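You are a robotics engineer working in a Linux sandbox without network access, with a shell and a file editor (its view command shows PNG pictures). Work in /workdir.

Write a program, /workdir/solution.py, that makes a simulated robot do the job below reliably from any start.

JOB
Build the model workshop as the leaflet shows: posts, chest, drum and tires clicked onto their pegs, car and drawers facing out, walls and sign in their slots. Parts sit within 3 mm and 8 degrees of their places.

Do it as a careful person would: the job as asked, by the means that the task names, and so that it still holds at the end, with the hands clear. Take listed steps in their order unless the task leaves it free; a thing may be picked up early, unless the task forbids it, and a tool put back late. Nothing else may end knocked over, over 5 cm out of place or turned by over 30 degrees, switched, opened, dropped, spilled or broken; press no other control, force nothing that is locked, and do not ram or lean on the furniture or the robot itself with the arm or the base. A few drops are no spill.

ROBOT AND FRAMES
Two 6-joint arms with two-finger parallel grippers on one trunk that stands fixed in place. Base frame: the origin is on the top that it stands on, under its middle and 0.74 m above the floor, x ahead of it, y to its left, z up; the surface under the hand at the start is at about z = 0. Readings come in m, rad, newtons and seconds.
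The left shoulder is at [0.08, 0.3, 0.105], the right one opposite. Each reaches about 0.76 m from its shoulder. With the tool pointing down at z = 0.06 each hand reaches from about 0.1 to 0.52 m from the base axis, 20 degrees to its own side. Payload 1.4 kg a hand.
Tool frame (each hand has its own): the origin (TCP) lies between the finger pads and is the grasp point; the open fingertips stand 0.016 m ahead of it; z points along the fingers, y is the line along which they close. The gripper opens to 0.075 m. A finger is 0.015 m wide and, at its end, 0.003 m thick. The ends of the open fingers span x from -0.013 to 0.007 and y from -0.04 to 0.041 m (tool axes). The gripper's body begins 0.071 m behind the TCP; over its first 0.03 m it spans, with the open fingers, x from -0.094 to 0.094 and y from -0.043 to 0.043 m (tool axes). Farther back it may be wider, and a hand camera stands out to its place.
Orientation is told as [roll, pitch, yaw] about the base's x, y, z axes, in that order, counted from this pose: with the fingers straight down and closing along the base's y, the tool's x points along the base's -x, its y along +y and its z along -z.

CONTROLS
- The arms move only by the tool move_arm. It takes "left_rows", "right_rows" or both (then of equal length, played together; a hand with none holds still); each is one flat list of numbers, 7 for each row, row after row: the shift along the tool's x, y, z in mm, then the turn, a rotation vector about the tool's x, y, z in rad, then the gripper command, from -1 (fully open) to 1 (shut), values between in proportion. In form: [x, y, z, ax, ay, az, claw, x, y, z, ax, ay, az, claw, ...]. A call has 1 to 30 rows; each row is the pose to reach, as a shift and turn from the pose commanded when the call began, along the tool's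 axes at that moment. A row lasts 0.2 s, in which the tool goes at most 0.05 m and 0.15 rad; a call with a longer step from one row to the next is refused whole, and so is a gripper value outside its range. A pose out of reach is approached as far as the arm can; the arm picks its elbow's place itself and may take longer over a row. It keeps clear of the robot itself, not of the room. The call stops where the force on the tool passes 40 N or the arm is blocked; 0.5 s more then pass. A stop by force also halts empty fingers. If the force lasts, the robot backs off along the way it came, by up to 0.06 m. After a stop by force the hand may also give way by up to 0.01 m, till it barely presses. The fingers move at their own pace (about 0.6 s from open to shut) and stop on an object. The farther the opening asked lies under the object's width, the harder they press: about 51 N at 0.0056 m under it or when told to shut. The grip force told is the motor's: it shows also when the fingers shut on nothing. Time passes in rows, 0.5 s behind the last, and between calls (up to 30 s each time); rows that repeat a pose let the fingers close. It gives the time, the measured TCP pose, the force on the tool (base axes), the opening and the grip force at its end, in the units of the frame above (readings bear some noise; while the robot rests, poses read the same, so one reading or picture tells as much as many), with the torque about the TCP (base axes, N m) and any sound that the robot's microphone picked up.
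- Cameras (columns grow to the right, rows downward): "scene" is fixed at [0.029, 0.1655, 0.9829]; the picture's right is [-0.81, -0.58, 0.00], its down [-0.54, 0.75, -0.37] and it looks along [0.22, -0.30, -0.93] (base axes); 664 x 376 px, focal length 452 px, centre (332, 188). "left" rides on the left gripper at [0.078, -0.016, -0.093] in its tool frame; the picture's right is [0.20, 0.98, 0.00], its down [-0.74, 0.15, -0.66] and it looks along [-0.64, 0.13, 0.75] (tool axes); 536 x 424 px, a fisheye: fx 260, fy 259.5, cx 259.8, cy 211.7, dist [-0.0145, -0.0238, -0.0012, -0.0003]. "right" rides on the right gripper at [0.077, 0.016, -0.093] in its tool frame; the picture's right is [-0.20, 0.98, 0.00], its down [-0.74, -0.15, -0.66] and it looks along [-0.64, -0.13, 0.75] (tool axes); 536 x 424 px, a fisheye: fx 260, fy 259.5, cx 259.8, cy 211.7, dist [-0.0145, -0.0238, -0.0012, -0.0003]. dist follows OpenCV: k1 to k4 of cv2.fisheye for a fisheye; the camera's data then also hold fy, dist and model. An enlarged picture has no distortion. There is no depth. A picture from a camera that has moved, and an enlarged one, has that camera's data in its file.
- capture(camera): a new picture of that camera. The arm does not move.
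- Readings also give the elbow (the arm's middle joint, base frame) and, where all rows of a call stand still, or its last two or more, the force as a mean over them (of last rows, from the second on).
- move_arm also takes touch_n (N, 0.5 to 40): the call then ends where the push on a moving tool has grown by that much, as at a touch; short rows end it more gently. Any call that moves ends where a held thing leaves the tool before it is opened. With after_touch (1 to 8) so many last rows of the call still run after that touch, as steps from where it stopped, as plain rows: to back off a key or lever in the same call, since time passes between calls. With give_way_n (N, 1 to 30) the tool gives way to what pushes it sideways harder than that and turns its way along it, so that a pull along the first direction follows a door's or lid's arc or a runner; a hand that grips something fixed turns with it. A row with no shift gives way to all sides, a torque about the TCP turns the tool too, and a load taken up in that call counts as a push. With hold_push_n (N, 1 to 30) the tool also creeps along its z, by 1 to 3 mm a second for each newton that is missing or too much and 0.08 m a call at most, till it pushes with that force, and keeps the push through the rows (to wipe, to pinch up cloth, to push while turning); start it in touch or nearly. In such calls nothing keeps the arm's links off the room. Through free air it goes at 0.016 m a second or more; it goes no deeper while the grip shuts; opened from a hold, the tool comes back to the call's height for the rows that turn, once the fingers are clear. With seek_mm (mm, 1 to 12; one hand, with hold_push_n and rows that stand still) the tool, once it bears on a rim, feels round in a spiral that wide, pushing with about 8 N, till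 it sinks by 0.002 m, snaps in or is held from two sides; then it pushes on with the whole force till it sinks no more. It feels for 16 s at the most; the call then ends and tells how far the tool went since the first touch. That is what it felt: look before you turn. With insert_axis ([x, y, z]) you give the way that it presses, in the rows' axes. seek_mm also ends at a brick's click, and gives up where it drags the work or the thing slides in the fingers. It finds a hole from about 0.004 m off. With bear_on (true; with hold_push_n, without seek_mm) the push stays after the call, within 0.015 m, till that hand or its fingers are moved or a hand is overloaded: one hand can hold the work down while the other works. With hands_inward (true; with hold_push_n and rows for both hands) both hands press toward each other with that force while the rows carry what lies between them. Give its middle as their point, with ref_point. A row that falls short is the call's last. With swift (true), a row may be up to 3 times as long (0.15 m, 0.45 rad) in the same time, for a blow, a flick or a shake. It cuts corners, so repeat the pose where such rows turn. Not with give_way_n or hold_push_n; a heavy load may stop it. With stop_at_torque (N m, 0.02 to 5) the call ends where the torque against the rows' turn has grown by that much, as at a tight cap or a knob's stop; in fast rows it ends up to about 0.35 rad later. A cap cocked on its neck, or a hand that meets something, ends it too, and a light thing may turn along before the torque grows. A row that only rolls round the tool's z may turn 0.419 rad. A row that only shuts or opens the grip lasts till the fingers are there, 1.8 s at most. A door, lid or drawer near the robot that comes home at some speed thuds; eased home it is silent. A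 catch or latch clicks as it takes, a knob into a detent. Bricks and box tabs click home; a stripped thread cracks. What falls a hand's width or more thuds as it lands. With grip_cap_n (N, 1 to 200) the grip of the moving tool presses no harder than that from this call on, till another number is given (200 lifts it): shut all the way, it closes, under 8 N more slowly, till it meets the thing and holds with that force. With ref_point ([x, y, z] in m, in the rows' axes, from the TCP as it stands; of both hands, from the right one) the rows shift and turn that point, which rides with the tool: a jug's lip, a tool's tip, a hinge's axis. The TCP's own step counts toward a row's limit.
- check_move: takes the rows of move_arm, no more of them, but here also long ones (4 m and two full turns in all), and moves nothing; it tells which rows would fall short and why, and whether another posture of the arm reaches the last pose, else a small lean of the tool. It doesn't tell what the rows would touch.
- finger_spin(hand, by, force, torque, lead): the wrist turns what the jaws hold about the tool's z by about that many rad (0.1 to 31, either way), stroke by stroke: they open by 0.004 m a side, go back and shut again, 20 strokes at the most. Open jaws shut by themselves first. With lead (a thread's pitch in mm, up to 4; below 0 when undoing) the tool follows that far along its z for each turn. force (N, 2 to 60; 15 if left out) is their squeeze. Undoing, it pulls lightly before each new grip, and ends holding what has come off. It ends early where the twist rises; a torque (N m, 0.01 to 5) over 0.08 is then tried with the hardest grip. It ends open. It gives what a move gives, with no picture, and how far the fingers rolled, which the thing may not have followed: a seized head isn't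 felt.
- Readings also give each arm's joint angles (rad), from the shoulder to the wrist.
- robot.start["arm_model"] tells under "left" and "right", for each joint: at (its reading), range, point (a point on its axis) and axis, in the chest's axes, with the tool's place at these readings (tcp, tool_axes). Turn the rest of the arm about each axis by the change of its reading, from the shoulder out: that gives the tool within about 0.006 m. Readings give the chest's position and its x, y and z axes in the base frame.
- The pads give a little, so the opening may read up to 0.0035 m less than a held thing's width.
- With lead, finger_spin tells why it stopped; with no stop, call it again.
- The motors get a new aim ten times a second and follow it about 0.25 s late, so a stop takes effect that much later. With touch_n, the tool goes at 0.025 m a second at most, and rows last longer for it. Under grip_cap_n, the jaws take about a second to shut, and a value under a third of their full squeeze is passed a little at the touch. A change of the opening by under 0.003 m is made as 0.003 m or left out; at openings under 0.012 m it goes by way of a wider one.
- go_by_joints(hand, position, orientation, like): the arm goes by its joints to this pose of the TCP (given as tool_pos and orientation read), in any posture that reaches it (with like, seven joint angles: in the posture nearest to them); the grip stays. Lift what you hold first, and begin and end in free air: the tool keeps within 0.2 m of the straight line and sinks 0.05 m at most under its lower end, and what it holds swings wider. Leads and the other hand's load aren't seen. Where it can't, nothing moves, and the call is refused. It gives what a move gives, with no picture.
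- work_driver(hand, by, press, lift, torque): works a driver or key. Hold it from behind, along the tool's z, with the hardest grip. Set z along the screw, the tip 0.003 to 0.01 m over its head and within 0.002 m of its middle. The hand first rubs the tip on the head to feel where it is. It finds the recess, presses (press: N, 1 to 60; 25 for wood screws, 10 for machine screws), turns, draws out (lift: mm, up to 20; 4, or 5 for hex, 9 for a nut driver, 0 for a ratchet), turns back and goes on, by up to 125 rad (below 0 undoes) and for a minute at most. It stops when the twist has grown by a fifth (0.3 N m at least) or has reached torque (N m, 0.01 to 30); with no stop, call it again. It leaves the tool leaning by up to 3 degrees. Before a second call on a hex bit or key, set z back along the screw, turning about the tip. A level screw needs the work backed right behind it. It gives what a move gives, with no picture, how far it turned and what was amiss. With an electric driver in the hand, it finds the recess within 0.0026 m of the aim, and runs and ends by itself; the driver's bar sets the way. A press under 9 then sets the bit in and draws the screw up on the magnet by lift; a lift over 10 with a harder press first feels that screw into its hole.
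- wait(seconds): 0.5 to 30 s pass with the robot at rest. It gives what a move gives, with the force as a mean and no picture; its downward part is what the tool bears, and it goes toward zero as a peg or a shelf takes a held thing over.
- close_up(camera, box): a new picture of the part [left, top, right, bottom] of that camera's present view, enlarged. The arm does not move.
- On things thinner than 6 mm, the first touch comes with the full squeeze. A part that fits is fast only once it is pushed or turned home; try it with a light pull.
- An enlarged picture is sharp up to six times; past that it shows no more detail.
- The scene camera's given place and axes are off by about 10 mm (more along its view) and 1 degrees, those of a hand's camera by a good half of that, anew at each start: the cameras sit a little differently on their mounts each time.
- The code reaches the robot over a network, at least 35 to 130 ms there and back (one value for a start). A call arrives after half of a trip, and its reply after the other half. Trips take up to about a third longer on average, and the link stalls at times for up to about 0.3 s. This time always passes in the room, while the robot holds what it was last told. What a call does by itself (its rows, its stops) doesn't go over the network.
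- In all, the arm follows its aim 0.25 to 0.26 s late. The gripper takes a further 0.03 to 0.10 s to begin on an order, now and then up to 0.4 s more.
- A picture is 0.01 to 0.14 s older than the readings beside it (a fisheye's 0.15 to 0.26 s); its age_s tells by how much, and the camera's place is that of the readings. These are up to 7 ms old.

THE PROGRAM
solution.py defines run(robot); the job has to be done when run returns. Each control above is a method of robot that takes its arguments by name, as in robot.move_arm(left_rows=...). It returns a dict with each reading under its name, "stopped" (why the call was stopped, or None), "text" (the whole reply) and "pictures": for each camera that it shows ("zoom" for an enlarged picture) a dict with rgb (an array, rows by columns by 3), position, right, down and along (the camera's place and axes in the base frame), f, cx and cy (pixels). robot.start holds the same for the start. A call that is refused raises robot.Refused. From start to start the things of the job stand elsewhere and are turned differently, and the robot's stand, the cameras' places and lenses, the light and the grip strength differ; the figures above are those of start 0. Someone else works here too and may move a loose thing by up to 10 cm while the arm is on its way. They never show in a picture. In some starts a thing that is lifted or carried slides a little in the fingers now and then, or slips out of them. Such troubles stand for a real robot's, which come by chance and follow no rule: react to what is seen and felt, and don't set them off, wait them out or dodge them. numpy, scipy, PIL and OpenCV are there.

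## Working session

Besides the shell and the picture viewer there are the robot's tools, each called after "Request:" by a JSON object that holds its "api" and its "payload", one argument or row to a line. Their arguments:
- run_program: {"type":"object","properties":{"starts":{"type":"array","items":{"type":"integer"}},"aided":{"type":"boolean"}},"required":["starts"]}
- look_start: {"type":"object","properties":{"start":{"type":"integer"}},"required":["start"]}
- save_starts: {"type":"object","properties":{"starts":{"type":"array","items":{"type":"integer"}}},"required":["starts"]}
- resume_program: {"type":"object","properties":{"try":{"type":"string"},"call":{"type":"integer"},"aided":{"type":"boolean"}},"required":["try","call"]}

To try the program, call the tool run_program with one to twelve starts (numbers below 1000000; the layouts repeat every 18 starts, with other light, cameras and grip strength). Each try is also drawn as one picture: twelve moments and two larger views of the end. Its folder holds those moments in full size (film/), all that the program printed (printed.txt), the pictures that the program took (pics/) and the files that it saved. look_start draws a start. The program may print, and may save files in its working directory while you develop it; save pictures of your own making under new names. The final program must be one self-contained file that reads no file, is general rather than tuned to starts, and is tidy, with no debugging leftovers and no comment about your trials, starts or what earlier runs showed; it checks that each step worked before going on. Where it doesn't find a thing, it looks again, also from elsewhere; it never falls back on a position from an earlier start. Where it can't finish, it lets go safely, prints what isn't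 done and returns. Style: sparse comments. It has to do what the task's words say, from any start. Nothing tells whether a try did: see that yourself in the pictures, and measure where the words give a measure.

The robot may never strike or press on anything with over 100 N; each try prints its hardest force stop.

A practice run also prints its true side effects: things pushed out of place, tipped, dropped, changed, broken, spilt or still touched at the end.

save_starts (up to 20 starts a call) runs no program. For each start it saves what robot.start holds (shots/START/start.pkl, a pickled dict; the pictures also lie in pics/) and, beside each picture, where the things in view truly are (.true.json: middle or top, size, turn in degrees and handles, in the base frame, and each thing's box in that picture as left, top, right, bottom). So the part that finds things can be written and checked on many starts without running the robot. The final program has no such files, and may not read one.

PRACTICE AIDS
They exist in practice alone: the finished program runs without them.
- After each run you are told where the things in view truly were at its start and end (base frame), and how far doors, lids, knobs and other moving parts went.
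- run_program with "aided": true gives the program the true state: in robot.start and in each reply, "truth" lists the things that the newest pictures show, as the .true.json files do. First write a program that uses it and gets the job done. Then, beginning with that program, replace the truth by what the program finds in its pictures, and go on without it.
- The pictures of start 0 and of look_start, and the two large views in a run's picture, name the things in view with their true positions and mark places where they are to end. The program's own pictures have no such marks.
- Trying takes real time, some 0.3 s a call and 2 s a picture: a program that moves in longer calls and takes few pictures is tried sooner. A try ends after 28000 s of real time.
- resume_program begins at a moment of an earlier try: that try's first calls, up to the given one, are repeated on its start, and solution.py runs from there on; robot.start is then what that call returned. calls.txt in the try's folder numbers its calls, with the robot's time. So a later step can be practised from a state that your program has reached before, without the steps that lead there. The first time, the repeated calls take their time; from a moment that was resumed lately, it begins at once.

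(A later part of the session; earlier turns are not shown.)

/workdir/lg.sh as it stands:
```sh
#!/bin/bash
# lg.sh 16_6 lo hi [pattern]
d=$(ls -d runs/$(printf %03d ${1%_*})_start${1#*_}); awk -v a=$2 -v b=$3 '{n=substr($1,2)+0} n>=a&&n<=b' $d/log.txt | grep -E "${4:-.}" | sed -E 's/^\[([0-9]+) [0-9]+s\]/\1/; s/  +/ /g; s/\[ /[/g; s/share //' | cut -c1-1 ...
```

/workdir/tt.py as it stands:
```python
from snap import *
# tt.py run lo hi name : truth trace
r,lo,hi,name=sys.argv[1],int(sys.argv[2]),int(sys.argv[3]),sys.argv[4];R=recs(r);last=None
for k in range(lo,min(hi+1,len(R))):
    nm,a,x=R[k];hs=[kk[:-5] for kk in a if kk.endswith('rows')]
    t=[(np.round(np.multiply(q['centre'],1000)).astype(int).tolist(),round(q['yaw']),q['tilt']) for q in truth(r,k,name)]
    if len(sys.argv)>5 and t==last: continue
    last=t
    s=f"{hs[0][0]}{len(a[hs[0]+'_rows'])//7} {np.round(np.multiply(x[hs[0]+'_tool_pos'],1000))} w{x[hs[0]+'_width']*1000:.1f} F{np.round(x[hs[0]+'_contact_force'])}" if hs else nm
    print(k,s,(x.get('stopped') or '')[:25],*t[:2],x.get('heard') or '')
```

```bash
cd /workdir && cat src/d_parts.py src/g_cell.py src/h_plan.py
```

```text
# ---------------------------------------------------------------- the kit (mm; z up, the open side toward -y)

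BOTH = (-1, 1)
UPRIGHT, ON_SIDE, UPSIDE_DOWN = np.eye(3), about(1, np.pi / 2), about(0, np.pi)
ON_FACE, ON_BACK = about(0, np.pi / 2), about(0, -np.pi / 2)
LEANS = np.arange(0, 360, 6) * DEG
STRIPE = 13.97


class Kind:
    """What is known of a part beforehand.

    bulk: boxes that cover it. rests: the ways in which it can lie. order: its symmetry about z (0 if round).
    pinches: where it can be held, as point, closing axis, width, depth past the point, and cost.
    sink: how far it goes down into its seat. foot: x and z of the outermost places that must fit.
    slack: how far beside, above and askew of its seat it may seem when it is let go."""

    def __init__(self, name, shape, bulk, pinches=(), rests=(UPRIGHT,), order=1, colour=None, sink=8, foot=(0, 0),
                 slack=(1.8, 3.3, 4)):
        self.name, self.shape, self.rests, self.order, self.colour = name, shape, rests, order, colour
        self.sink, self.rise, self.slack = sink * MM, max(sink + 9, 22) * MM, np.multiply(slack, [MM, MM, DEG])
        self.feet = np.array([(s * foot[0], 0, foot[1]) for s in BOTH]) * MM
        self.blocks = [Block(*extents) for extents in bulk]
        self.skin = np.vstack([b.skin(0.014) for b in self.blocks])
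        self.sagged = np.vstack([self.skin] + [self.skin[self.skin[:, 2] < -5 * MM] - 0.016 * EZ])
        self.turns = pose(about(2, np.arange(order or 24) * 2 * np.pi / (order or 24)))
        grasps, self.widths, self.costs = [], [], []
        for (point, axis, width, depth, cost), sign in itertools.product(pinches, BOTH):
            across = turn(np.cross(EY, axis) * np.pi / 2) @ pose(about(2, (sign < 0) * np.pi) @ about(1, LEANS))
            G = shift(*np.multiply(point, MM)) @ across @ shift(-MM, 0, (depth - 16) * MM)
            balls = np.vstack([hand_balls(hand, (width + 1.6) * MM) for hand in HANDS])
            gap = np.min([s.gap(apply_all(G, balls[:, :3])) for s in shape.solids], 0) - 1.4 * balls[:, 3]
            grasps.append(G)
            self.widths.append(width * MM)
            self.costs.append(np.where(gap.min(1) > 0, cost, np.inf))
        self.grasps, self.widths, self.costs = np.array(grasps), np.array(self.widths), np.array(self.costs)

    def resting(self, R, xy, level=TABLE):
        """The pose in which it lies on a level, turned by R, with its middle over xy."""
        low = (self.shape.points @ np.swapaxes(R, -1, -2))[..., 2].min(-1)
        p = np.asarray(xy)[..., :2] - (R @ self.shape.centre)[..., :2]
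        return pose(R, np.concatenate([p, np.broadcast_to(level - low, p.shape[:-1])[..., None]], -1))

    def levelled(self, T):
        """The nearest turn in which it can rest."""
        ups = (np.array(self.rests)[:, 2] @ self.turns[:, :3, :3]).reshape(-1, 3)
        return swing(T[:3, :3] @ ups[(ups @ T[2, :3]).argmax()], EZ) @ T[:3, :3]


def hole(r, z, facing, at=(0, 0)):
    return patch(ring(r, z, at, 16), facing, "dark")


def on_faces(x, z, cue, sides=range(4), y=2.5, faces=BOTH, weight=1.0):
    """Sides of a rectangle (bottom, right, top, left) that is drawn on a plate's faces."""
    corners = rect(x, z, 0)[:, [0, 2, 1]]
    return [patch(corners + s * y * EY, s * EY, cue, weight)[k] for s in faces for k in sides]


def slab_kind():
    marks = patch(rect(100.1, (68.36, 73.63), 0), EZ, "dark")
    for s in BOTH:
        marks += patch(rect((s * 107.37, s * 112.6), 56.1, 0), EZ, "dark")
    for x, y in (((-98.2, -96.4), (-67, 57)), ((21.4, 23.2), (-67, 57)), ((-97, 22), (55.9, 57.7)),
                 ((-97, 22), (-68.1, -66.3))):
        marks += [m for m in patch(rect(x, y, 0), EZ, "paint", 0.7) if norm(m[1] - m[0]) > 0.01]
    for x in -104.8 + STRIPE * np.arange(15):
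        marks += patch([(x, -78, 0), (x + 7.2, -78, 0), (x + 13.9, -71.4, 0), (x + 6.7, -71.4, 0)], EZ, "paint", 0.7)
    return Kind("slab", Shape([box(120, 80, (-16.5, 0), "any")], marks, 0.8), [(120, 80, (-17, 0))])


def post_kind():
    solids = [lathe([(9.5, 0), (9.5, 8)], "yellow"), lathe([(7, 8), (7, 22.9), (5.8, 24)], "yellow"),
              lathe([(3, 24), (3, 42.8), (1.95, 44)], "any")]
    pinches = [((0, 0, 17.5), EY, 14, 6, 0), ((0, 0, 20), EY, 14, 5.5, 0.2), ((0, 0, 22), EZ, 44, 4, 4)]
    bulk = [(9.5, 9.5, (0, 8.3)), (7, 7, (8.3, 24)), (3, 3, (24, 44))]
    return Kind("post", Shape(solids, hole(3.1, 0, -EZ)), bulk, pinches, (UPRIGHT, about(1, 99 * DEG)), 0, "yellow")


def drum_kind():
    solids = [lathe([(7.9, 0), (7.9, 21.6)], "orange"), lathe([(8.3, 21.6), (8.3, 22.8)], "orange")]
    solids += [lathe([(7.8, z - 0.6), (8.3, z), (7.8, z + 0.6)], "any") for z in (8, 15.3)]
    pinches = [((0, 0, 15), EY, 16, 6, 0), ((0, 0, 11.4), EZ, 22.8, 5, 1)]
    return Kind("drum", Shape(solids, hole(3.05, 0, -EZ)), [(8, 8, (0, 23))], pinches,
                (UPRIGHT, ON_SIDE, UPSIDE_DOWN), 0, "orange")


def tires_kind():
    solids = [lathe([(8.5, 0), (9.45, 0.95), (9.45, 21.2), (8.5, 22.2)], "sooty")]
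    marks = hole(5, 22.2, EZ) + patch(ring(4.1, 22.2, n=16), EZ, "light") + hole(3.05, 0, -EZ)
    pinches = [((0, 0, 14), EY, 19, 6, 0), ((0, 0, 11.1), EZ, 22.2, 5, 1)]
    return Kind("tires", Shape(solids, marks), [(9.5, 9.5, (0, 22))], pinches,
                (UPRIGHT, ON_SIDE, UPSIDE_DOWN), 0, "rubber")


def chest_kind():
    marks = hole(2.05, 0, -EZ, (-10, 0)) + hole(2.05, 0, -EZ, (10, 0)) + lacking(patch(rect(16.1, 7.3, 27.4), EZ, "red", 0.5))
    marks += on_faces(16, (5.3, 6.5), "any", (0, 2), 7.7, weight=0.4)
    solids = [box(16.8, 7.7, (0, 27.3), "red"), box(16, 7.2, (27.3, 28), "any"), box(14, (-8.3, 0), (6.4, 25.6))]
    pinches = [((0, -0.3, 19), EY, 16, 7, 0), ((0, 0, 18), EX, 33.6, 5.5, 0.2), ((0, 0, 14), EZ, 28, 5.5, 0.4)]
    rests = (UPRIGHT, ON_FACE, ON_BACK, UPSIDE_DOWN, ON_SIDE, ON_SIDE.T)
    return Kind("chest", Shape(solids, marks, 0), [(17, 8, (0, 28))], pinches, rests, 1, "red", foot=(10, 0))


def deck_kind():
    solids, marks = [box(24.7, 58, (0, 8.7), "any"), box(11, 56, (8.6, 8.8), "blue")], []
    for s in BOTH:
        solids += [box((s * 24.5, s * 51), 8, (0, 8.5), "blue"), box((s * 22.6, s * 24.9), 58, (8.7, 11), "yellow"),
                   box(22.4, (s * 56, s * 58), (8.7, 14.5), "yellow")]
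        marks += hole(3.5, 8.5, EZ, (s * 43, 0)) + hole(3.5, 0, -EZ, (s * 43, 0))
    pinches = [((0, s * y, 7), EX, 49.6, 5, cost) for s in BOTH for y, cost in ((18, 0), (32, 0.8))]
    bulk = [(25, 58, (0, 11)), (51, 8, (0, 9))] + [(23, (s * 55, s * 58), (0, 15)) for s in BOTH]
    return Kind("deck", Shape(solids, marks), bulk, pinches, order=2, colour="blue", sink=20, foot=(43, 0),
                slack=(1.5, 1.5, 1.5))


def car_kind():
    def mirrored(points):
        return [(s * x, y, z) for x, y, z in points for s in BOTH]

    body = [(16.8, -52.5, 8.5), (16.8, -52.5, 13.5), (4, -52.5, 15), (19.2, -37.5, 5), (19.2, -37.5, 17),
            (18.2, -45.5, 5.5), (17.9, -46.5, 16.5), (4, -47.5, 18.3), (4, -19.5, 19.7), (18.9, -19.5, 18),
            (19.2, 36.5, 5), (19.2, 36.5, 17.7), (4, 36.5, 19.7), (17.2, 52.5, 7.8), (17.2, 52.5, 15.2),
            (4, 52.5, 16.7), (18.2, 46.5, 5.5), (4, 47.5, 19)]
    cabin = [(16.7, -18.5, 18.2), (16.7, 35.5, 18.2), (14.2, -5, 28), (14.2, 19.5, 28)]
    solids = [Solid(mirrored(body), "green"), Solid(mirrored(cabin)), box(19, 35, (0, 4))]
    marks = []
    for s in BOTH:
        marks += patch([(s, -19.5, 20.4), (s, -48.4, 18.5), (s * 4.5, -48.4, 18.5), (s * 4.5, -19.5, 20.4)], EZ, "light")
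        window = [(s * 17.2, -16.6, 18.9), (s * 17, 33.3, 18.9), (s * 14.9, 18.2, 27.4), (s * 14.9, -3.3, 27.7)]
        marks += lacking(patch(window, unit(s * EX + 0.3 * EZ), "green"))
    for low, high in (((15.6, -16, 20), (14, -4.7, 28.1)), ((15.2, 33.8, 19.2), (12.6, 20.4, 28.1))):
        a, b, c, d = mirrored([low, high])
        marks += lacking(patch([a, b, d, c], unit(np.sign(low[1]) * EY + 1.3 * EZ), "green"))
    pinches = [((0, y, 14), EX, 38.5, 5.5, abs(y) / 40) for y in (0, -16, 16)]
    return Kind("car", Shape(solids, marks, 0), [(20, 52.5, (0, 20)), (17, (-18, 35), (20, 29))], pinches,
                colour="green", slack=(1.3, 3.5, 4))


def plate_pinches(points, depth, lever):
    return [((s * x, 0, z), EY, 5, depth, (x / lever) ** 2) for x, z in points for s in BOTH if x or s > 0]


def brickwork(half, heights, *openings):
    """Points on a wall's bricks; the openings are spans of |x| and z."""
    grid = itertools.product(np.linspace(4 - half, half - 4, half // 5), np.linspace(*heights, 13)[1::2])
    return np.array([(x, 0, z) for x, z in grid if not any(a < abs(x) < b and c < z < d for a, b, c, d in openings)]) * MM


def long_wall_kind():
    marks = on_faces(34, (0, 62), "any", (1, 2, 3))
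    for s in BOTH:
        marks += on_faces((s * 51.4, s * 97), (33.2, 63.6), "light")
        marks += on_faces((s * 34, s * 112.5), (20.35, 23.2), "light", (0, 2))
    shape = Shape([box(112.5, 2.5, (0, 80), "any"), box(99.5, 2.3, (-9.5, 0))], marks)
    pinches = plate_pinches(((0, 54), (25, 54), (50, 54), (75, 56), (98, 62)), 12, 55)
    return Kind("long wall", shape, [(112.5, 2.5, (-9.5, 80))], pinches, order=2, sink=9.5, foot=(99.5, -9.5),
                slack=(3, 4.5, 1.5))


def side_wall_kind():
    solids = [box(68, 2.5, (0, 67.8), "any"), box(55, 2.3, (-9.5, 0))]
    for end, notch, lead in ((-68, -56.75, -59.75), (68, -51.3, -48.3)):
        outline = ((end, 67.8), (end, 80), (lead, 80), (notch, 77), (notch, 67.8))
        solids.append(Solid([(x, s * 2.6, z) for x, z in outline for s in BOTH], "light"))
    marks = on_faces(27.4, (27.65, 54.4), "light") + on_faces(68, (17.2, 19.7), "light", (0, 2))
    pinches = plate_pinches(((0, 54), (18, 54), (36, 54), (55, 58), (55, 20)), 12, 45)
    return Kind("side wall", Shape(solids, marks, 0), [(68, 2.5, (-9.5, 80))], pinches, sink=9.5, foot=(55, -9.5),
                slack=(3, 4.5, 2))


def sign_kind():
    solids = [box(117, 2.3, (0, 27.6), "any")] + [box((s * 117, s * 122), 5.8, (0, 27.75), "any") for s in BOTH]
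    bulk = [(117, 2.5, (0, 28))] + [((s * 117, s * 122), 6, (0, 28)) for s in BOTH]
    pinches = plate_pinches(((0, 20), (25, 20), (50, 20), (80, 20)), 7, 50)
    pinches += [((x, 0, 13.8), EZ, 27.6, 4, 4 + (x / 30) ** 2) for x in (0, -30, 30, -60, 60)]
    return Kind("sign", Shape(solids), bulk, pinches, (UPRIGHT, ON_FACE), 2, "blue", sink=12, foot=(110, 0),
                slack=(2, 4.6, 4))


# The sign's lettering, in cells of 1.5 by 2 mm from x = -87.5 and z = 21.5.
LETTERING = np.float32([[c == "#" for c in row] for row in """
...#####...#.....#...#####..#######...####....##.....#........#####......##....#######.....##......#####....######.
..#######..#....##..#######.#######.########..###...###......#######....####...########...####....#######..#######.
.##........#....##..##........###...##....##..###..####.....##.........#####...###..###...#####..###.......###.....
.##........#....##...#####.....##...##....###.####.####.....##...###...##.###..########..###.##..##...####.#######.
.##........#....##......###....#....##....##..######.##.....##...###...######..#######...######..###..####.######..
..##...##..##...##..#....##....#....##....##..#..###.##.....###...##..#######..##...##...#######..##...###.###.....
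...#####....#####...######.....#.....######...#...#..#.......#######..##....##.##....##.##....##..#######...#######
""".split()])

SLAB, POST, DRUM, TIRES, CHEST = slab_kind(), post_kind(), drum_kind(), tires_kind(), chest_kind()
DECK, CAR, LONG_WALL, SIDE_WALL, SIGN = deck_kind(), car_kind(), long_wall_kind(), side_wall_kind(), sign_kind()
PEGGED, WALLS, PLATES = (POST, DRUM, TIRES, CHEST), (LONG_WALL, SIDE_WALL), (LONG_WALL, SIDE_WALL, SIGN)
BRICKS = {LONG_WALL: brickwork(112, (23, 80), (-1, 34, 0, 62), (51, 97, 33, 64)),
          SIDE_WALL: brickwork(68, (20, 68), (-1, 27, 28, 54))}


def seat(x, y, z=0, yaw=0):
    return pose(about(2, yaw * DEG), np.array([x, y, z]) * MM)


# The leaflet's steps: each part with its place on the slab.
STEPS = [(POST, seat(-81, 2)), (POST, seat(5, 2)), (DECK, seat(-38, 2, 24)), (CAR, seat(-38, 2, 32.7)),
         (CHEST, seat(62, 48)), (TIRES, seat(52, -44)), (DRUM, seat(82, 0)), (LONG_WALL, seat(0, 71)),
         (SIDE_WALL, seat(-110, 0, 0, 90)), (SIDE_WALL, seat(110, 0, 0, 90)), (SIGN, seat(0, -54, 68))]


# ---------------------------------------------------------------- the table and what is on it

PARK = np.array([-0.5, -0.5, 1.85, 1.35, 1.57, 0])
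STANDS = [Block(46, 46, (0, 55)), Block((-300, 32), 32, (0, 1200))]
STANDS += [Block((10, 118), (y - 55, y + 55), (0, 135)) for y in (-300, 300)]
STANDS += [Block((18, 102), (y - 106, y + 106), (0, 14)) for y in (-300, 300)]
WALL_TOP, DECK_FLOOR, RACK_TOP, SLOT_FLOOR = 0.0965, 0.0087, 0.0165, 0.007
RACK_SLOTS = [shift(0, -0.045 * k, RACK_TOP if k < 3 else SLOT_FLOOR) for k in range(4)]
PEGS = np.array([(-81, 2), (5, 2), (82, 0), (52, -44), (52, 48), (72, 48)]) * MM
FINGER_SHAPE = Shape([Solid(FINGER[FINGER[:, 2] >= -8 * MM] / MM), Solid(FINGER[FINGER[:, 2] <= -8 * MM] / MM)])
BODY_SHAPE = Shape([box((-96, 8), 64, (-90, -58))])


def hand_shapes(T, width, grow):
    out = shift(0, width / 2, 0)
    return [(FINGER_SHAPE, T @ out, grow), (FINGER_SHAPE, T @ MIRROR @ out, grow), (BODY_SHAPE, T, grow)]


def hand_screens(view, grow=1.5 * MM):
    """The parts of its own hand that hide things from the view."""
    return hand_shapes(view.T @ inv(view.arm.mount), view.width, grow)


def furniture(W):
    """The rack, the leaflet stands and the other kit's mat, which stand together; W is the long wall's place."""
    leaflet, backs = W @ shift(0.146, 0, 0) @ turn(EY * 29 * DEG), W @ shift(0.152, 0, 0) @ turn(EY * 8 * DEG)
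    return [Block(71, (-158, 23), (0, 16), W), Block((0, 200), (-620, -188), (0, 310), leaflet),
            Block((0, 200), (-172, 700), (0, 275), backs), Block((0, 200), (-1100, -630), (0, 275), backs),
            Block((-170, 150), (72, 700), (0, 42), W)]


class Thing:
    """A part. It lies on the table, or rides on its parent: the slab or an arm. Astray, it has to be looked for."""

    def __init__(self, kind, T=None, astray=True):
        self.kind, self.local, self.astray = kind, T, astray
        self.parent = self.seat = None
        self.shunned, self.share = np.zeros(kind.costs.shape), 1
        self.mishaps, self.suspect = 0, False

    @property
    def T(self):
        return self.local if self.parent is None else self.parent.T @ self.local

    def put(self, T, parent=None):
        self.parent, self.local = parent, T if parent is None else inv(parent.T) @ T

    @property
    def middle(self):
        return apply(self.T, self.kind.shape.centre)

    def shun(self, index, cost):
        """Makes a grasp that failed less welcome."""
        self.shunned[index[0], np.arange(index[1] - 2, index[1] + 3) % len(LEANS)] += cost

    def blocks(self, T=None):
        T = self.T if T is None else T
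        return [Block(*b.extents, T, self) for b in self.kind.blocks]


class Cell:
    def __init__(self, robot):
        self.robot, self.rng = robot, np.random.default_rng(1)
        self.arms = [Arm(self, hand) for hand in HANDS]
        self.calibration = Calibration(self.arms)
        self.things, self.slab, self.rack = [], None, None
        self.clicked = self.watching = False
        self.fixed = [Block(1000, 1000, (0, 85), owner="unknown"), Block((470, 1000), 1000, (0, 280), owner="unknown")]

    def hear(self, reply):
        for arm in self.arms:
            arm.read(reply)
        self.clicked |= any(sound in str(reply.get("heard")) for sound in ("snap", "click"))
        for arm in self.arms:
            if arm.held and arm.width < 1.5 * MM:
                thing, arm.held = arm.held, None
                thing.put(self.grounded(thing.kind, thing.T))
                self.lose(thing, "slipped out of the hand")

    def lose(self, thing, how="is not where it was"):
        thing.astray, thing.seat, thing.suspect = True, None, False
        raise Trouble(f"the {thing.kind.name} {how}")

    def distrust(self, place):
        """After an unforeseen touch, the slab and the loose parts around the place have to be looked at again."""
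        for thing in self.things:
            if thing.parent is None and thing.kind not in PLATES and not thing.astray:
                thing.astray = norm(thing.middle - place) < 0.08 + thing.kind.shape.radius

    def other(self, arm):
        return self.arms[arm is self.arms[0]]

    def scenery(self, *without):
        return STANDS + self.fixed + [b for t in self.things if t not in without and t.local is not None for b in t.blocks()]

    def blocks(self, arm):
        strays = [Block(1000, 1000, (0, 32), owner="unknown")] * any(t.astray for t in self.things)
        return self.scenery(arm.held) + self.other(arm).blocks() + strays

    def level(self, P, kind=None):
        """The height of what bears a thing at these places."""
        z = np.zeros(np.shape(P)[:-1])
        floors = [(self.rack, (-145, 135), (-650, 37), TABLE), (self.slab.T, 120, 80, SLAB_TOP),
                  (self.rack, 71, (-158, 23), RACK_TOP)]
        floors += [(self.rack @ slot, 71, 11, SLOT_FLOOR) for slot in RACK_SLOTS if kind in PLATES]
        decks = [t for t in self.things if t.kind is DECK and not t.astray and t.parent not in self.arms]
        floors += [(t.T, 25, 58, t.T[2, 3] + DECK_FLOOR) for t in decks if kind is not DECK]
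        for T, x, y, top in floors:
            z = np.where(Block(x, y, 500, T).gap(P) < 0, top, z)
        return z

    def grounded(self, kind, T):
        middle = apply(T, kind.shape.centre)
        return kind.resting(kind.levelled(T), middle, self.level(middle, kind))

    def even(self, P, size, kind):
        return np.ptp(self.level(np.asarray(P)[..., None, :] + ring(size, 0, n=8), kind), axis=-1) == 0

    def free_spots(self, thing, blocks, count=12):
        """Resting poses at well-spread free places on the table and the slab."""
        kind, size = thing.kind, min(thing.kind.shape.radius, 0.05)
        if kind in WALLS:
            slots = [self.rack @ slot @ flip for slot in RACK_SLOTS[:3] for flip in LONG_WALL.turns]
            return np.array([T for T in slots if all(b.gap(T[:3, 3] + 0.04 * EZ) > 0.015 for b in blocks)])
        P = np.array(list(itertools.product(np.arange(0.16, 0.48, 0.01), np.arange(-0.42, 0.25, 0.01), [0])))
        P[:, 2] = self.level(P, kind)
        on_slab = apply(inv(self.slab.T), P)[:, :2]
        roomy = (np.abs(on_slab) < np.array([0.104, 0.066]) - size).all(1) & (cdist(on_slab, PEGS).min(1) > size + 4 * MM)
        P = P[np.where(P[:, 2] > TABLE, roomy & (size < 0.03) & (P[:, 2] == SLAB_TOP), self.even(P, size + 4 * MM, kind))]
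        room = np.min([np.where(b.hi[2] > P[:, 2] + 3 * MM, b.gap(P + 0.01 * EZ), 1) for b in blocks], 0) - size
        P, merit = P[room > 0.012], np.minimum(room[room > 0.012], 0.07)
        ups = (thing.T @ kind.turns)[:, 2, :3]
        rests = [R for R in kind.rests if R is UPRIGHT or (ups @ R[2]).max() > 0.9 or thing.T[2, 2] < -0.5]
        poses = [np.zeros((0, 4, 4))]
        for _ in range(min(count, len(P))):
            p = P[merit.argmax()]
            merit = np.minimum(merit, 0.5 * norm(P - p))
            for R in rests if p[2] < SLAB_TOP else [UPRIGHT]:
                T = kind.resting(about(2, np.arange(0, 360, 15) * DEG) @ R, p, p[2])
                higher = [b for b in blocks if b.hi[2] > p[2] + 3 * MM]
                poses.append(T[least_gap(apply_all(T, kind.skin), np.zeros(len(kind.skin)), higher, -1) > 0.012])
        return np.concatenate(poses)

    def park(self, arm):
        if np.abs(arm.q - PARK - arm.offsets).max() > 0.1:
            arm.travel(PARK + arm.offsets)


# ---------------------------------------------------------------- planning grasps

CLEAR = 4.5 * MM
BACK_OFF = shift(0, 0, -0.05)
CARRY_COST = 2.0


class Move:
    """One carry: the part's pose and the grasp at both ends. It ends in the seat, at a free spot or in the other hand."""

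    def __init__(self, arm, start, index, goal, end, cost, release=None):
        self.arm, self.start, self.index, self.goal, self.end, self.cost = arm, start, index, goal, end, cost
        self.release = index if release is None else release


def rise_of(kind, T):
    """How far a part is lifted straight up from these poses."""
    return np.maximum(0.045 - T[..., 2, 3] - (T[..., 2, :3] @ kind.shape.points.T).min(-1), kind.rise)


def drawn_up(T, height):
    """The tool's poses, moved up along the faces of its pads."""
    across = T[..., :3, 1]
    return pose(p=unit(EZ - across * across[..., 2:]) * np.asarray(height)[..., None]) @ T


def grasp_costs(arm, kind, poses, blocks, steep=0.5):
    """For each pose of a part and each of its grasps, how awkward it is to come down on it."""
    tools = poses[:, None, None] @ kind.grasps
    tilt = np.arccos(np.clip(-tools[..., 2, 2], -1, 1))
    roll = np.abs(np.arcsin(np.clip(tools[..., 2, 1], -1, 1)))
    cost = kind.costs + steep * (tilt / 0.8) ** 2 + (roll / 0.2) ** 2
    cost[(tilt > 1.1) | (roll > (1 if kind in PLATES else 0.3))] = np.inf
    rises = rise_of(kind, poses)
    for width in set(kind.widths):
        at = np.argwhere(np.isfinite(cost) & (kind.widths == width)[:, None])
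        Q = arm.inverse(drawn_up(tools[tuple(at.T)], np.outer([0, 0.4, 1], rises[at[:, 0]])))
        room, gap = arm.room(Q).min(0), np.full(len(at), FAR)
        for level in Q:
            ok = np.flatnonzero((room > 0.03) & (gap > 2 * MM))
            for i in np.split(ok, range(500, len(ok), 500)) if len(ok) else ():
                gap[i] = np.minimum(gap[i], arm.gaps(level[i], width + 2 * CLEAR, blocks=blocks))
        extra = 2 * ramp(room, 0.16, 0.03) ** 2 + 3 * ramp(gap, 9 * MM, 2 * MM) ** 2
        cost[tuple(at.T)] += np.where((room > 0.03) & (gap > 2 * MM), extra, np.inf)
    return cost


@functools.cache
def hands_apart(kind):
    """The gap between the hands, for each grasp of the left and each of the right."""
    G = kind.grasps[np.isfinite(kind.costs)]
    left, right = (hand_balls(hand, 0.025, 4) for hand in HANDS)
    P = apply_all(G, right[:, :3]).reshape(-1, 3)
    return np.array([((cdist(apply(g, left[:, :3]), P) - left[:, 3:]).min(0).reshape(len(G), -1) - right[:, 3]).min(1)
                     for g in G])


class Planner:
    """Finds the cheapest way to bring a part to its seat."""

    def __init__(self, cell, thing, seat, blocks):
        self.cell, self.arms, self.thing, self.kind, self.blocks = cell, cell.arms, thing, thing.kind, blocks
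        self.seats = seat @ self.kind.turns
        self.puts = [grasp_costs(arm, self.kind, self.seats, blocks, 6 if self.kind in PEGGED else 2) for arm in self.arms]

    def next_move(self, blocks_now=None):
        """With blocks_now, the part is only to be put where it can be reached later."""
        thing, kind = self.thing, self.kind
        if thing.parent in self.arms:
            self.starts, self.takes = thing.T[None], np.full((2, 1) + kind.costs.shape, np.inf)
            self.takes[self.arms.index(thing.parent), 0][thing.parent.index] = 0
        else:
            self.starts = thing.T @ kind.turns
            underside = apply(thing.T, kind.shape.points)[:, 2].min()
            blocks = [b.sunk(6 * MM) if b.hi[2] < underside + 4 * MM else b for b in blocks_now or self.blocks]
            self.takes = [grasp_costs(arm, kind, self.starts, blocks) + thing.shunned for arm in self.arms]
        if np.min(self.takes) == np.inf:
            return None
        moves = [] if blocks_now or thing.suspect else [self.cheapest(self.seats, self.puts, "seat")]
        for way in (self.by_spot, self.by_hand)[:1 if blocks_now else 2]:
            if all(m is None or m.cost > CARRY_COST + 0.5 for m in moves):
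                moves.append(way())
        return min(filter(None, moves), key=lambda m: m.cost, default=None)

    def cheapest(self, goals, puts, end, leans=None):
        totals = np.array([t.min(0) + p.min(0) for t, p in zip(self.takes, puts)])
        a, i, j = np.unravel_index(totals.argmin(), totals.shape)
        if totals[a, i, j] == np.inf:
            return None
        arm, grasp = self.arms[a], self.kind.grasps[i, j]
        Q = arm.inverse(self.starts @ grasp)
        s = (self.takes[a][:, i, j] + 0.05 * arm.effort(Q)).argmin()
        g = (puts[a][:, i, j] + 0.05 * np.abs(arm.inverse(goals @ grasp) - Q[s]).max(1)).argmin()
        lean = 0 if leans is None else leans[a][g, i, j]
        return Move(arm, self.starts[s], (i, j), goals[g], end, totals[a, i, j], (i, (j + lean) % len(LEANS)))

    def by_spot(self):
        """By way of free spots, where the part may be let go a little aslant, to drop onto its base."""
        spots = self.cell.free_spots(self.thing, self.blocks)
        if not len(spots):
            return None
        holds = [grasp_costs(arm, self.kind, spots, self.blocks) for arm in self.arms]
        slants = np.array([0, -1, 1, -2, 2, -3, 3] if self.kind.shape.radius < 0.03 else [0])
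        eased = [np.array([np.roll(h, -k, 2) + 0.25 * k * k for k in slants]) for h in holds]
        leans, eased = [slants[e.argmin(0)] for e in eased], [e.min(0) for e in eased]
        to_go = np.full((len(spots), 1, 1), np.inf)
        for _ in range(3):
            onward = [h + np.minimum(p.min(0), (e + to_go).min(0)) for h, p, e in zip(holds, self.puts, eased)]
            to_go = CARRY_COST + np.min(onward, (0, 2, 3))[:, None, None]
        if self.thing.parent in self.arms:
            to_go = np.minimum(to_go, 100)
        return self.cheapest(spots, [e + to_go for e in eased], "spot", leans)

    def by_hand(self):
        """From hand to hand, once or twice."""
        kind, rng, n = self.kind, self.cell.rng, 1500
        if kind not in PLATES:
            return None
        usable = np.isfinite(kind.costs)
        index, G = np.argwhere(usable), kind.grasps[usable]
        R = about(1, rng.uniform(-0.9, 0.1, n)) @ about(0, rng.uniform(-0.6, 0.6, n)) @ about(2, rng.uniform(0, 6.3, n))
        air = pose(R, rng.uniform([0.25, -0.2, 0.08], [0.46, 0.15, 0.26], (n, 3)))
        air = air[least_gap(apply_all(air, kind.skin), np.zeros(len(kind.skin)), self.blocks, TABLE) > 0.02]
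        rooms = [arm.room(arm.inverse(air[:, None] @ G)) for arm in self.arms]
        meets = np.float32(rooms[0].T > 0.12) @ np.float32(rooms[1] > 0.12)
        apart, hold = hands_apart(kind), 0.3 * kind.costs[usable]
        step = 1.5 * CARRY_COST + 4 * ramp(apart, 0.06, 0.025) ** 2 + 3 / (meets + 1) + hold + hold[:, None]
        step[(apart < 0.025) | (meets < 1)] = np.inf
        for _ in range(40):
            steps, puts = (step, step.T), [p.min(0)[usable] for p in self.puts]
            onward = [np.minimum(puts[a], (steps[a] + puts[1 - a]).min(1)) for a in (0, 1)]
            totals = np.array([self.takes[a].min(0)[usable][:, None] + steps[a] + onward[1 - a] for a in (0, 1)])
            a, g, h = np.unravel_index(totals.argmin(), totals.shape)
            if totals[a, g, h] == np.inf:
                return None
            pair = (h, g) if a else (g, h)
            room = np.minimum(rooms[0][:, pair[0]], rooms[1][:, pair[1]])
            for k in np.argsort(-room)[:min(25, (room > 0.12).sum())]:
                if self.can_meet(air[k] @ G[list(pair)]):
                    start = self.starts[self.takes[a][(slice(None), *index[g])].argmin()]
                    return Move(self.arms[a], start, tuple(index[g]), air[k], "hand", totals[a, g, h], tuple(index[h]))
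            step[pair] = np.inf
        return None

    def can_meet(self, tools):
        Q = [arm.inverse(np.array([T, T @ BACK_OFF])) for arm, T in zip(self.arms, tools)]
        return all(arm.room(q).min() > 0.05 and arm.gaps(q, 0.025, blocks=self.blocks + other.blocks(p[0], 0.025)).min() > 0.012
                   for arm, other, q, p in zip(self.arms, self.arms[::-1], Q, Q[::-1]))
```

```bash
cd /workdir && ./lg.sh 27_67 575 690 | cut -c1-150 | head -120; ./py tt.py 27_67 575 690 "coupe" c | head -30
```

```text
575 opened [-1.81 0.03 -1.93 0.27 0.79 0.07] [0.2 1.1 -0.7]
577 slab 0.72 n 455 [0.25 -0.31 0.79 -0.1 -0.05 -0.01]
578 look side wall 0.96 n 353 [-0.33 6.32 2.19 5.17 0.4 0.28]
578 inspected side wall 4.6 5.1
580 slab 0.82 n 554 [-0.25 -0.49 -1.5 -0.31 -0.21 0.11]
581 look side wall 0.75 n 556 [-1.64 0.25 0.07 0.04 1.07 0.13]
581 inspected side wall 1.4 0.4
581 ==== stuck side wall
583 slab 0.83 n 568 [0.78 -1.96 0.27 0.01 0.18 -0.49]
584 look side wall 0.72 n 470 [-0.14 -0.14 1. -0.17 0.37 0.11]
584 inspected side wall 1.0 0.4
586 slab 0.80 n 469 [0.39 -0.21 0.23 0.01 -0.03 0.23]
587 look car 0.27 n 202 [2.02 0.6 1.06 5.1 4.52 -0.53]
587 inspected car 3.3 6.8
589 slab 0.76 n 455 [0.52 0.67 -0.28 0.03 0.03 0.1 ]
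590 look car 0.06 n 39 [1.63 -2.81 -2.1 0.02 1.34 -0.08]
590 inspected car 4.0 1.3
593 slab 0.87 n 597 [-0.34 0.22 -0.95 0.39 -0.04 -0.01]
594 look car 0.57 n 364 [-1.75 -1.89 -1.45 -0.75 0.75 0.54]
594 inspected car 2.7 1.2
596 slab 0.82 n 556 [-1.28 0.67 1.43 -0.56 0.37 0.15]
597 look car 0.28 n 203 [-5.17 -1.03 -0.67 0.53 2.46 0.77]
597 inspected car 4.8 2.6
597 ==== car right seat 2.3 (0, 29) (0, 29) tilt 6
599 look car 0.52 n 282 [0.12 1.6 2.66 2.33 6.83 0.12]
600 slab 0.91 n 505 [-0.96 0.9 -2.29 0.35 -0.3 0.1 ]
604 STOP stopped in row 4 (right hand): the force on the tool changed by as much as was asked; the 
604 TROUBLE the hand does not get down to the car
607 slab 0.67 n 266 [-0.76 0.87 -0.68 0.12 -0.23 0.06]
607 ==== car right seat 1.9 (2, 28) (2, 28) tilt 12
609 look car 0.59 n 346 [-1.69 -1.61 -0.34 1.08 -5.7 0.57]
610 slab 0.87 n 463 [1.06 -1.13 -1.29 0.16 -0.08 0.12]
614 TROUBLE the hand does not get down to the car
617 slab 0.69 n 245 [-0.2 0. -0.14 -0.03 0.13 -0.02]
617 ==== car right seat 1.6 (4, 29) (4, 29) tilt 6
619 look car 0.62 n 335 [2.53 2.75 1.65 -3.21 5.41 -1.61]
620 slab 0.85 n 406 [0.69 -0.99 -1.1 0.35 -0.11 -0.02]
622 STOP stopped in row 4 (right hand): the force on the tool changed by as much as was asked; the 
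622 TROUBLE the hand does not get down to the car
624 slab 0.62 n 240 [-0.19 0.03 0.5 0.02 -0.11 -0.03]
624 ==== car right seat 2.1 (0, 26) (0, 26) tilt 24
626 look car 0.69 n 356 [-1.85 0.8 -6.5 1.54 1.98 -1.18]
627 slab 0.83 n 387 [2.35 -1.61 -1.6 -0.02 -0.26 0.17]
630 TROUBLE the hand does not get down to the car
633 slab 0.65 n 251 [-0.02 -0.27 0.06 -0.05 -0.04 0.19]
633 ==== car right seat 4.3 (2, 28) (2, 28) tilt 12
635 look car 0.66 n 344 [-1.3 0.93 -1.57 -1.7 1.7 0.7 ]
636 slab 0.90 n 484 [1.12 -0.64 -1.59 0.23 -0.12 -0.09]
640 TROUBLE the hand does not get down to the car
643 slab 0.72 n 282 [-0.04 0.06 -0.03 -0. 0.01 -0.02]
643 ==== car right seat 6.0 (2, 25) (2, 25) tilt 30
645 look car 0.72 n 273 [3.4 -0.59 3.33 0.99 1.76 -0.94]
646 slab 0.81 n 450 [2.28 -0.99 -1.25 0.17 0.03 -0.21]
648 TROUBLE the hand does not get down to the car
651 slab 0.67 n 254 [0.07 -0.27 -0.05 -0.06 0.07 0.03]
651 ==== car right seat 4.7 (2, 25) (2, 25) tilt 30
653 look car 0.68 n 334 [-1.21 -0.38 -1.83 -0.69 -3.46 0.24]
654 slab 0.86 n 471 [1.96 -0.75 -1.51 0.28 0.07 -0.25]
658 shut 39.3 [-0.36 0.41 -0.72 0.22 0.48 -0.17]
661 gauge car 0.63 n 413 [2.06 -0.51 -0.28 -0.62 -7.88 -0.89] 2
662 slab 0.98 n 180 [1.19 0.31 -0.38 0.49 -0.05 -0.14]
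662 miss [0.47 -2.24 24.79 0.47 -2.24 24.79] [7.19 -0.44 1.11] [2.5 2.9 0.1]
665 gauge car 0.64 n 418 [0.12 -0.31 -0.28 -0. -0.04 -0.01] 1
666 slab 0.94 n 202 [0.91 -1.7 -0.7 -0.09 0. -0.26]
666 miss [-1.44 -0.49 13.59 -1.44 -0.49 13.59] [0.46 0.08 0.39] [-1.3 -1.7 -1.4]
670 gauge car 0.63 n 419 [-0.25 0.28 -0.1 -0.09 -1.39 -0.02] 1
671 slab 0.97 n 177 [0.01 0.45 0.08 0.02 -0.02 0.03]
671 miss [0.18 0.7 9.69 0.18 0.7 9.69] [1.19 0.1 0.01] [-0.7 -1.2 -1.4]
672 light
672 miss [-0.35 1.52 -0.51 -0.35 1.52 -0.51] [1.25 0.09 -0.04] [0.1 1.5 5.6]
673 gauge car 0.65 n 421 [0.08 -0.01 -0.19 -0.06 -0.04 0. ] 1
674 slab 1.00 n 132 [-0.92 -0.21 -0.71 -0.04 0. -0.04]
674 eased
674 miss [-0.6 2.28 0.4 -0.6 2.28 0.4 ] [1.29 0.19 0.02] [0.1 1.5 5.6]
677 gauge car 0.63 n 410 [0.34 -0.07 -0.28 0.17 -0.01 0.05] 1
678 slab 0.98 n 158 [0.81 0.01 0.61 0.11 0.09 -0. ]
678 eased
678 miss [-0.21 -1.65 0.35 -0.21 -1.65 0.35] [-0.26 -0.39 0.03] [-1.8 -3. -1.6]
682 gauge car 0.63 n 410 [0.06 0.15 0.08 -0.09 -0.13 -0.01] 1
683 slab 0.97 n 160 [0.23 -0.03 0.2 -0.09 -0.1 -0.01]
683 eased
683 miss [0.06 -0.18 1.11 0.06 -0.18 1.11] [-0.15 0.25 -0.12] [-2. -2. -2.6]
683 HOME car 0
684 opened [0.33 0.49 0.14 0.03 -0.24 0.03] [0.1 0.5 0.2]
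686 slab 0.86 n 549 [-0.34 0.78 0.53 -0.18 -0.17 0.17]
687 look car 0.75 n 391 [0.84 -0.91 -2.03 -0.82 -0.38 -0.04]
687 inspected car 1.4 0.6
690 slab 0.82 n 427 [-0.02 0.89 -0.35 0.12 -0.09 -0.02]
575 r4 [306.  76.  90.] w34.0 F[ 0.  1. -1.]  ([374, -12, 66], 178, 8) 
588 r9 [365. -20. 137.] w75.0 F[-2. -0. -1.]  ([371, -12, 65], 178, 0) 
591 r26 [321. -18. 144.] w75.0 F[2. 3. 2.]  ([372, -12, 65], 178, 2) 
598 r11 [370.  -3. 102.] w68.0 F[-2. -2.  2.]  ([375, -12, 67], 178, 11) 
601 r4 [372.  -6.  96.] w47.2 F[-4. -5.  2.]  ([374, -12, 66], 178, 8) 
603 r2 [376.  -4.  96.] w47.3 F[-4. -7.  3.]  ([375, -11, 66], 179, 9) 
604 r4 [372.  -9.  93.] w47.0 F[-3. -2.  0.] stopped in row 4 (right h ([372, -13, 65], 180, 0) 
611 r4 [352.  -5.  98.] w47.0 F[3. 1. 2.]  ([372, -11, 65], 180, 0) 
612 r2 [353.  -4.  99.] w47.0 F[-3. -4.  0.]  ([372, -11, 65], 180, 1) 
613 r2 [352.  -4.  98.] w47.0 F[3. 2. 3.]  ([372, -11, 65], 180, 0) 
614 r3 [349.  -6.  89.] w47.7 F[-2. -3. 14.]  ([369, -11, 65], 179, 7) 
615 r7 [351.   2. 121.] w47.0 F[-0. -0. -1.]  ([375, -8, 66], 178, 7) 
621 r4 [402.   4.  96.] w47.2 F[-8. -8.  2.]  ([375, -8, 66], 178, 8) 
623 r11 [252. -50. 219.] w74.6 F[3. 1. 2.]  ([372, -8, 65], 178, 0) 
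628 r4 [371.  -2.  97.] w47.7 F[2. 0. 7.]  ([372, -7, 65], 178, 0) 
640 r3 [347.  -1.  84.] w48.4 F[-2. -3. 16.]  ([369, -8, 65], 178, 11) 
641 r5 [356.   8.  99.] w47.6 F[-3. -3. -1.]  ([373, -7, 65], 178, 0) 
642 r10 [248. -18. 177.] w74.6 F[-1. -1. -1.]  ([374, -7, 66], 178, 6) 
644 r9 [352.   5. 101.] w67.8 F[-3. -4. -1.]  ([374, -7, 66], 178, 5) 
645 close_up  ([373, -7, 66], 178, 4) 
647 r3 [356.   4. 101.] w47.7 F[-3. -3. -0.]  ([372, -7, 65], 178, 1) 
648 r4 [352.   1.  88.] w47.7 F[-2. -2. 12.]  ([369, -7, 66], 178, 10) 
649 r7 [347.   8. 120.] w47.6 F[-0. -1. -2.]  ([373, -7, 65], 178, 0) 
658 r5 [355.   5.  80.] w39.3 F[-0. -0.  1.]  ([373, -8, 66], 178, 0) 
659 r4 [355.   4. 100.] w39.3 F[-0.  1. -2.]  ([373, -8, 85], 178, 0) 
660 r5 [349.   2. 105.] w39.3 F[2. 3. 0.]  ([370, -11, 91], 180, 9) 
663 r3 [355.   4.  95.] w39.3 F[ 1.  2. -0.]  ([374, -9, 81], 179, 3) 
664 r2 [355.   3.  94.] w39.3 F[-1. -2. -1.]  ([373, -9, 80], 179, 2) 
667 r2 [355.   1.  89.] w39.3 F[-3. -3. -2.]  ([373, -11, 75], 178, 1) 
668 r2 [356.   1.  89.] w39.3 F[2. 2. 0.]  ([374, -11, 74], 178, 1) 
```

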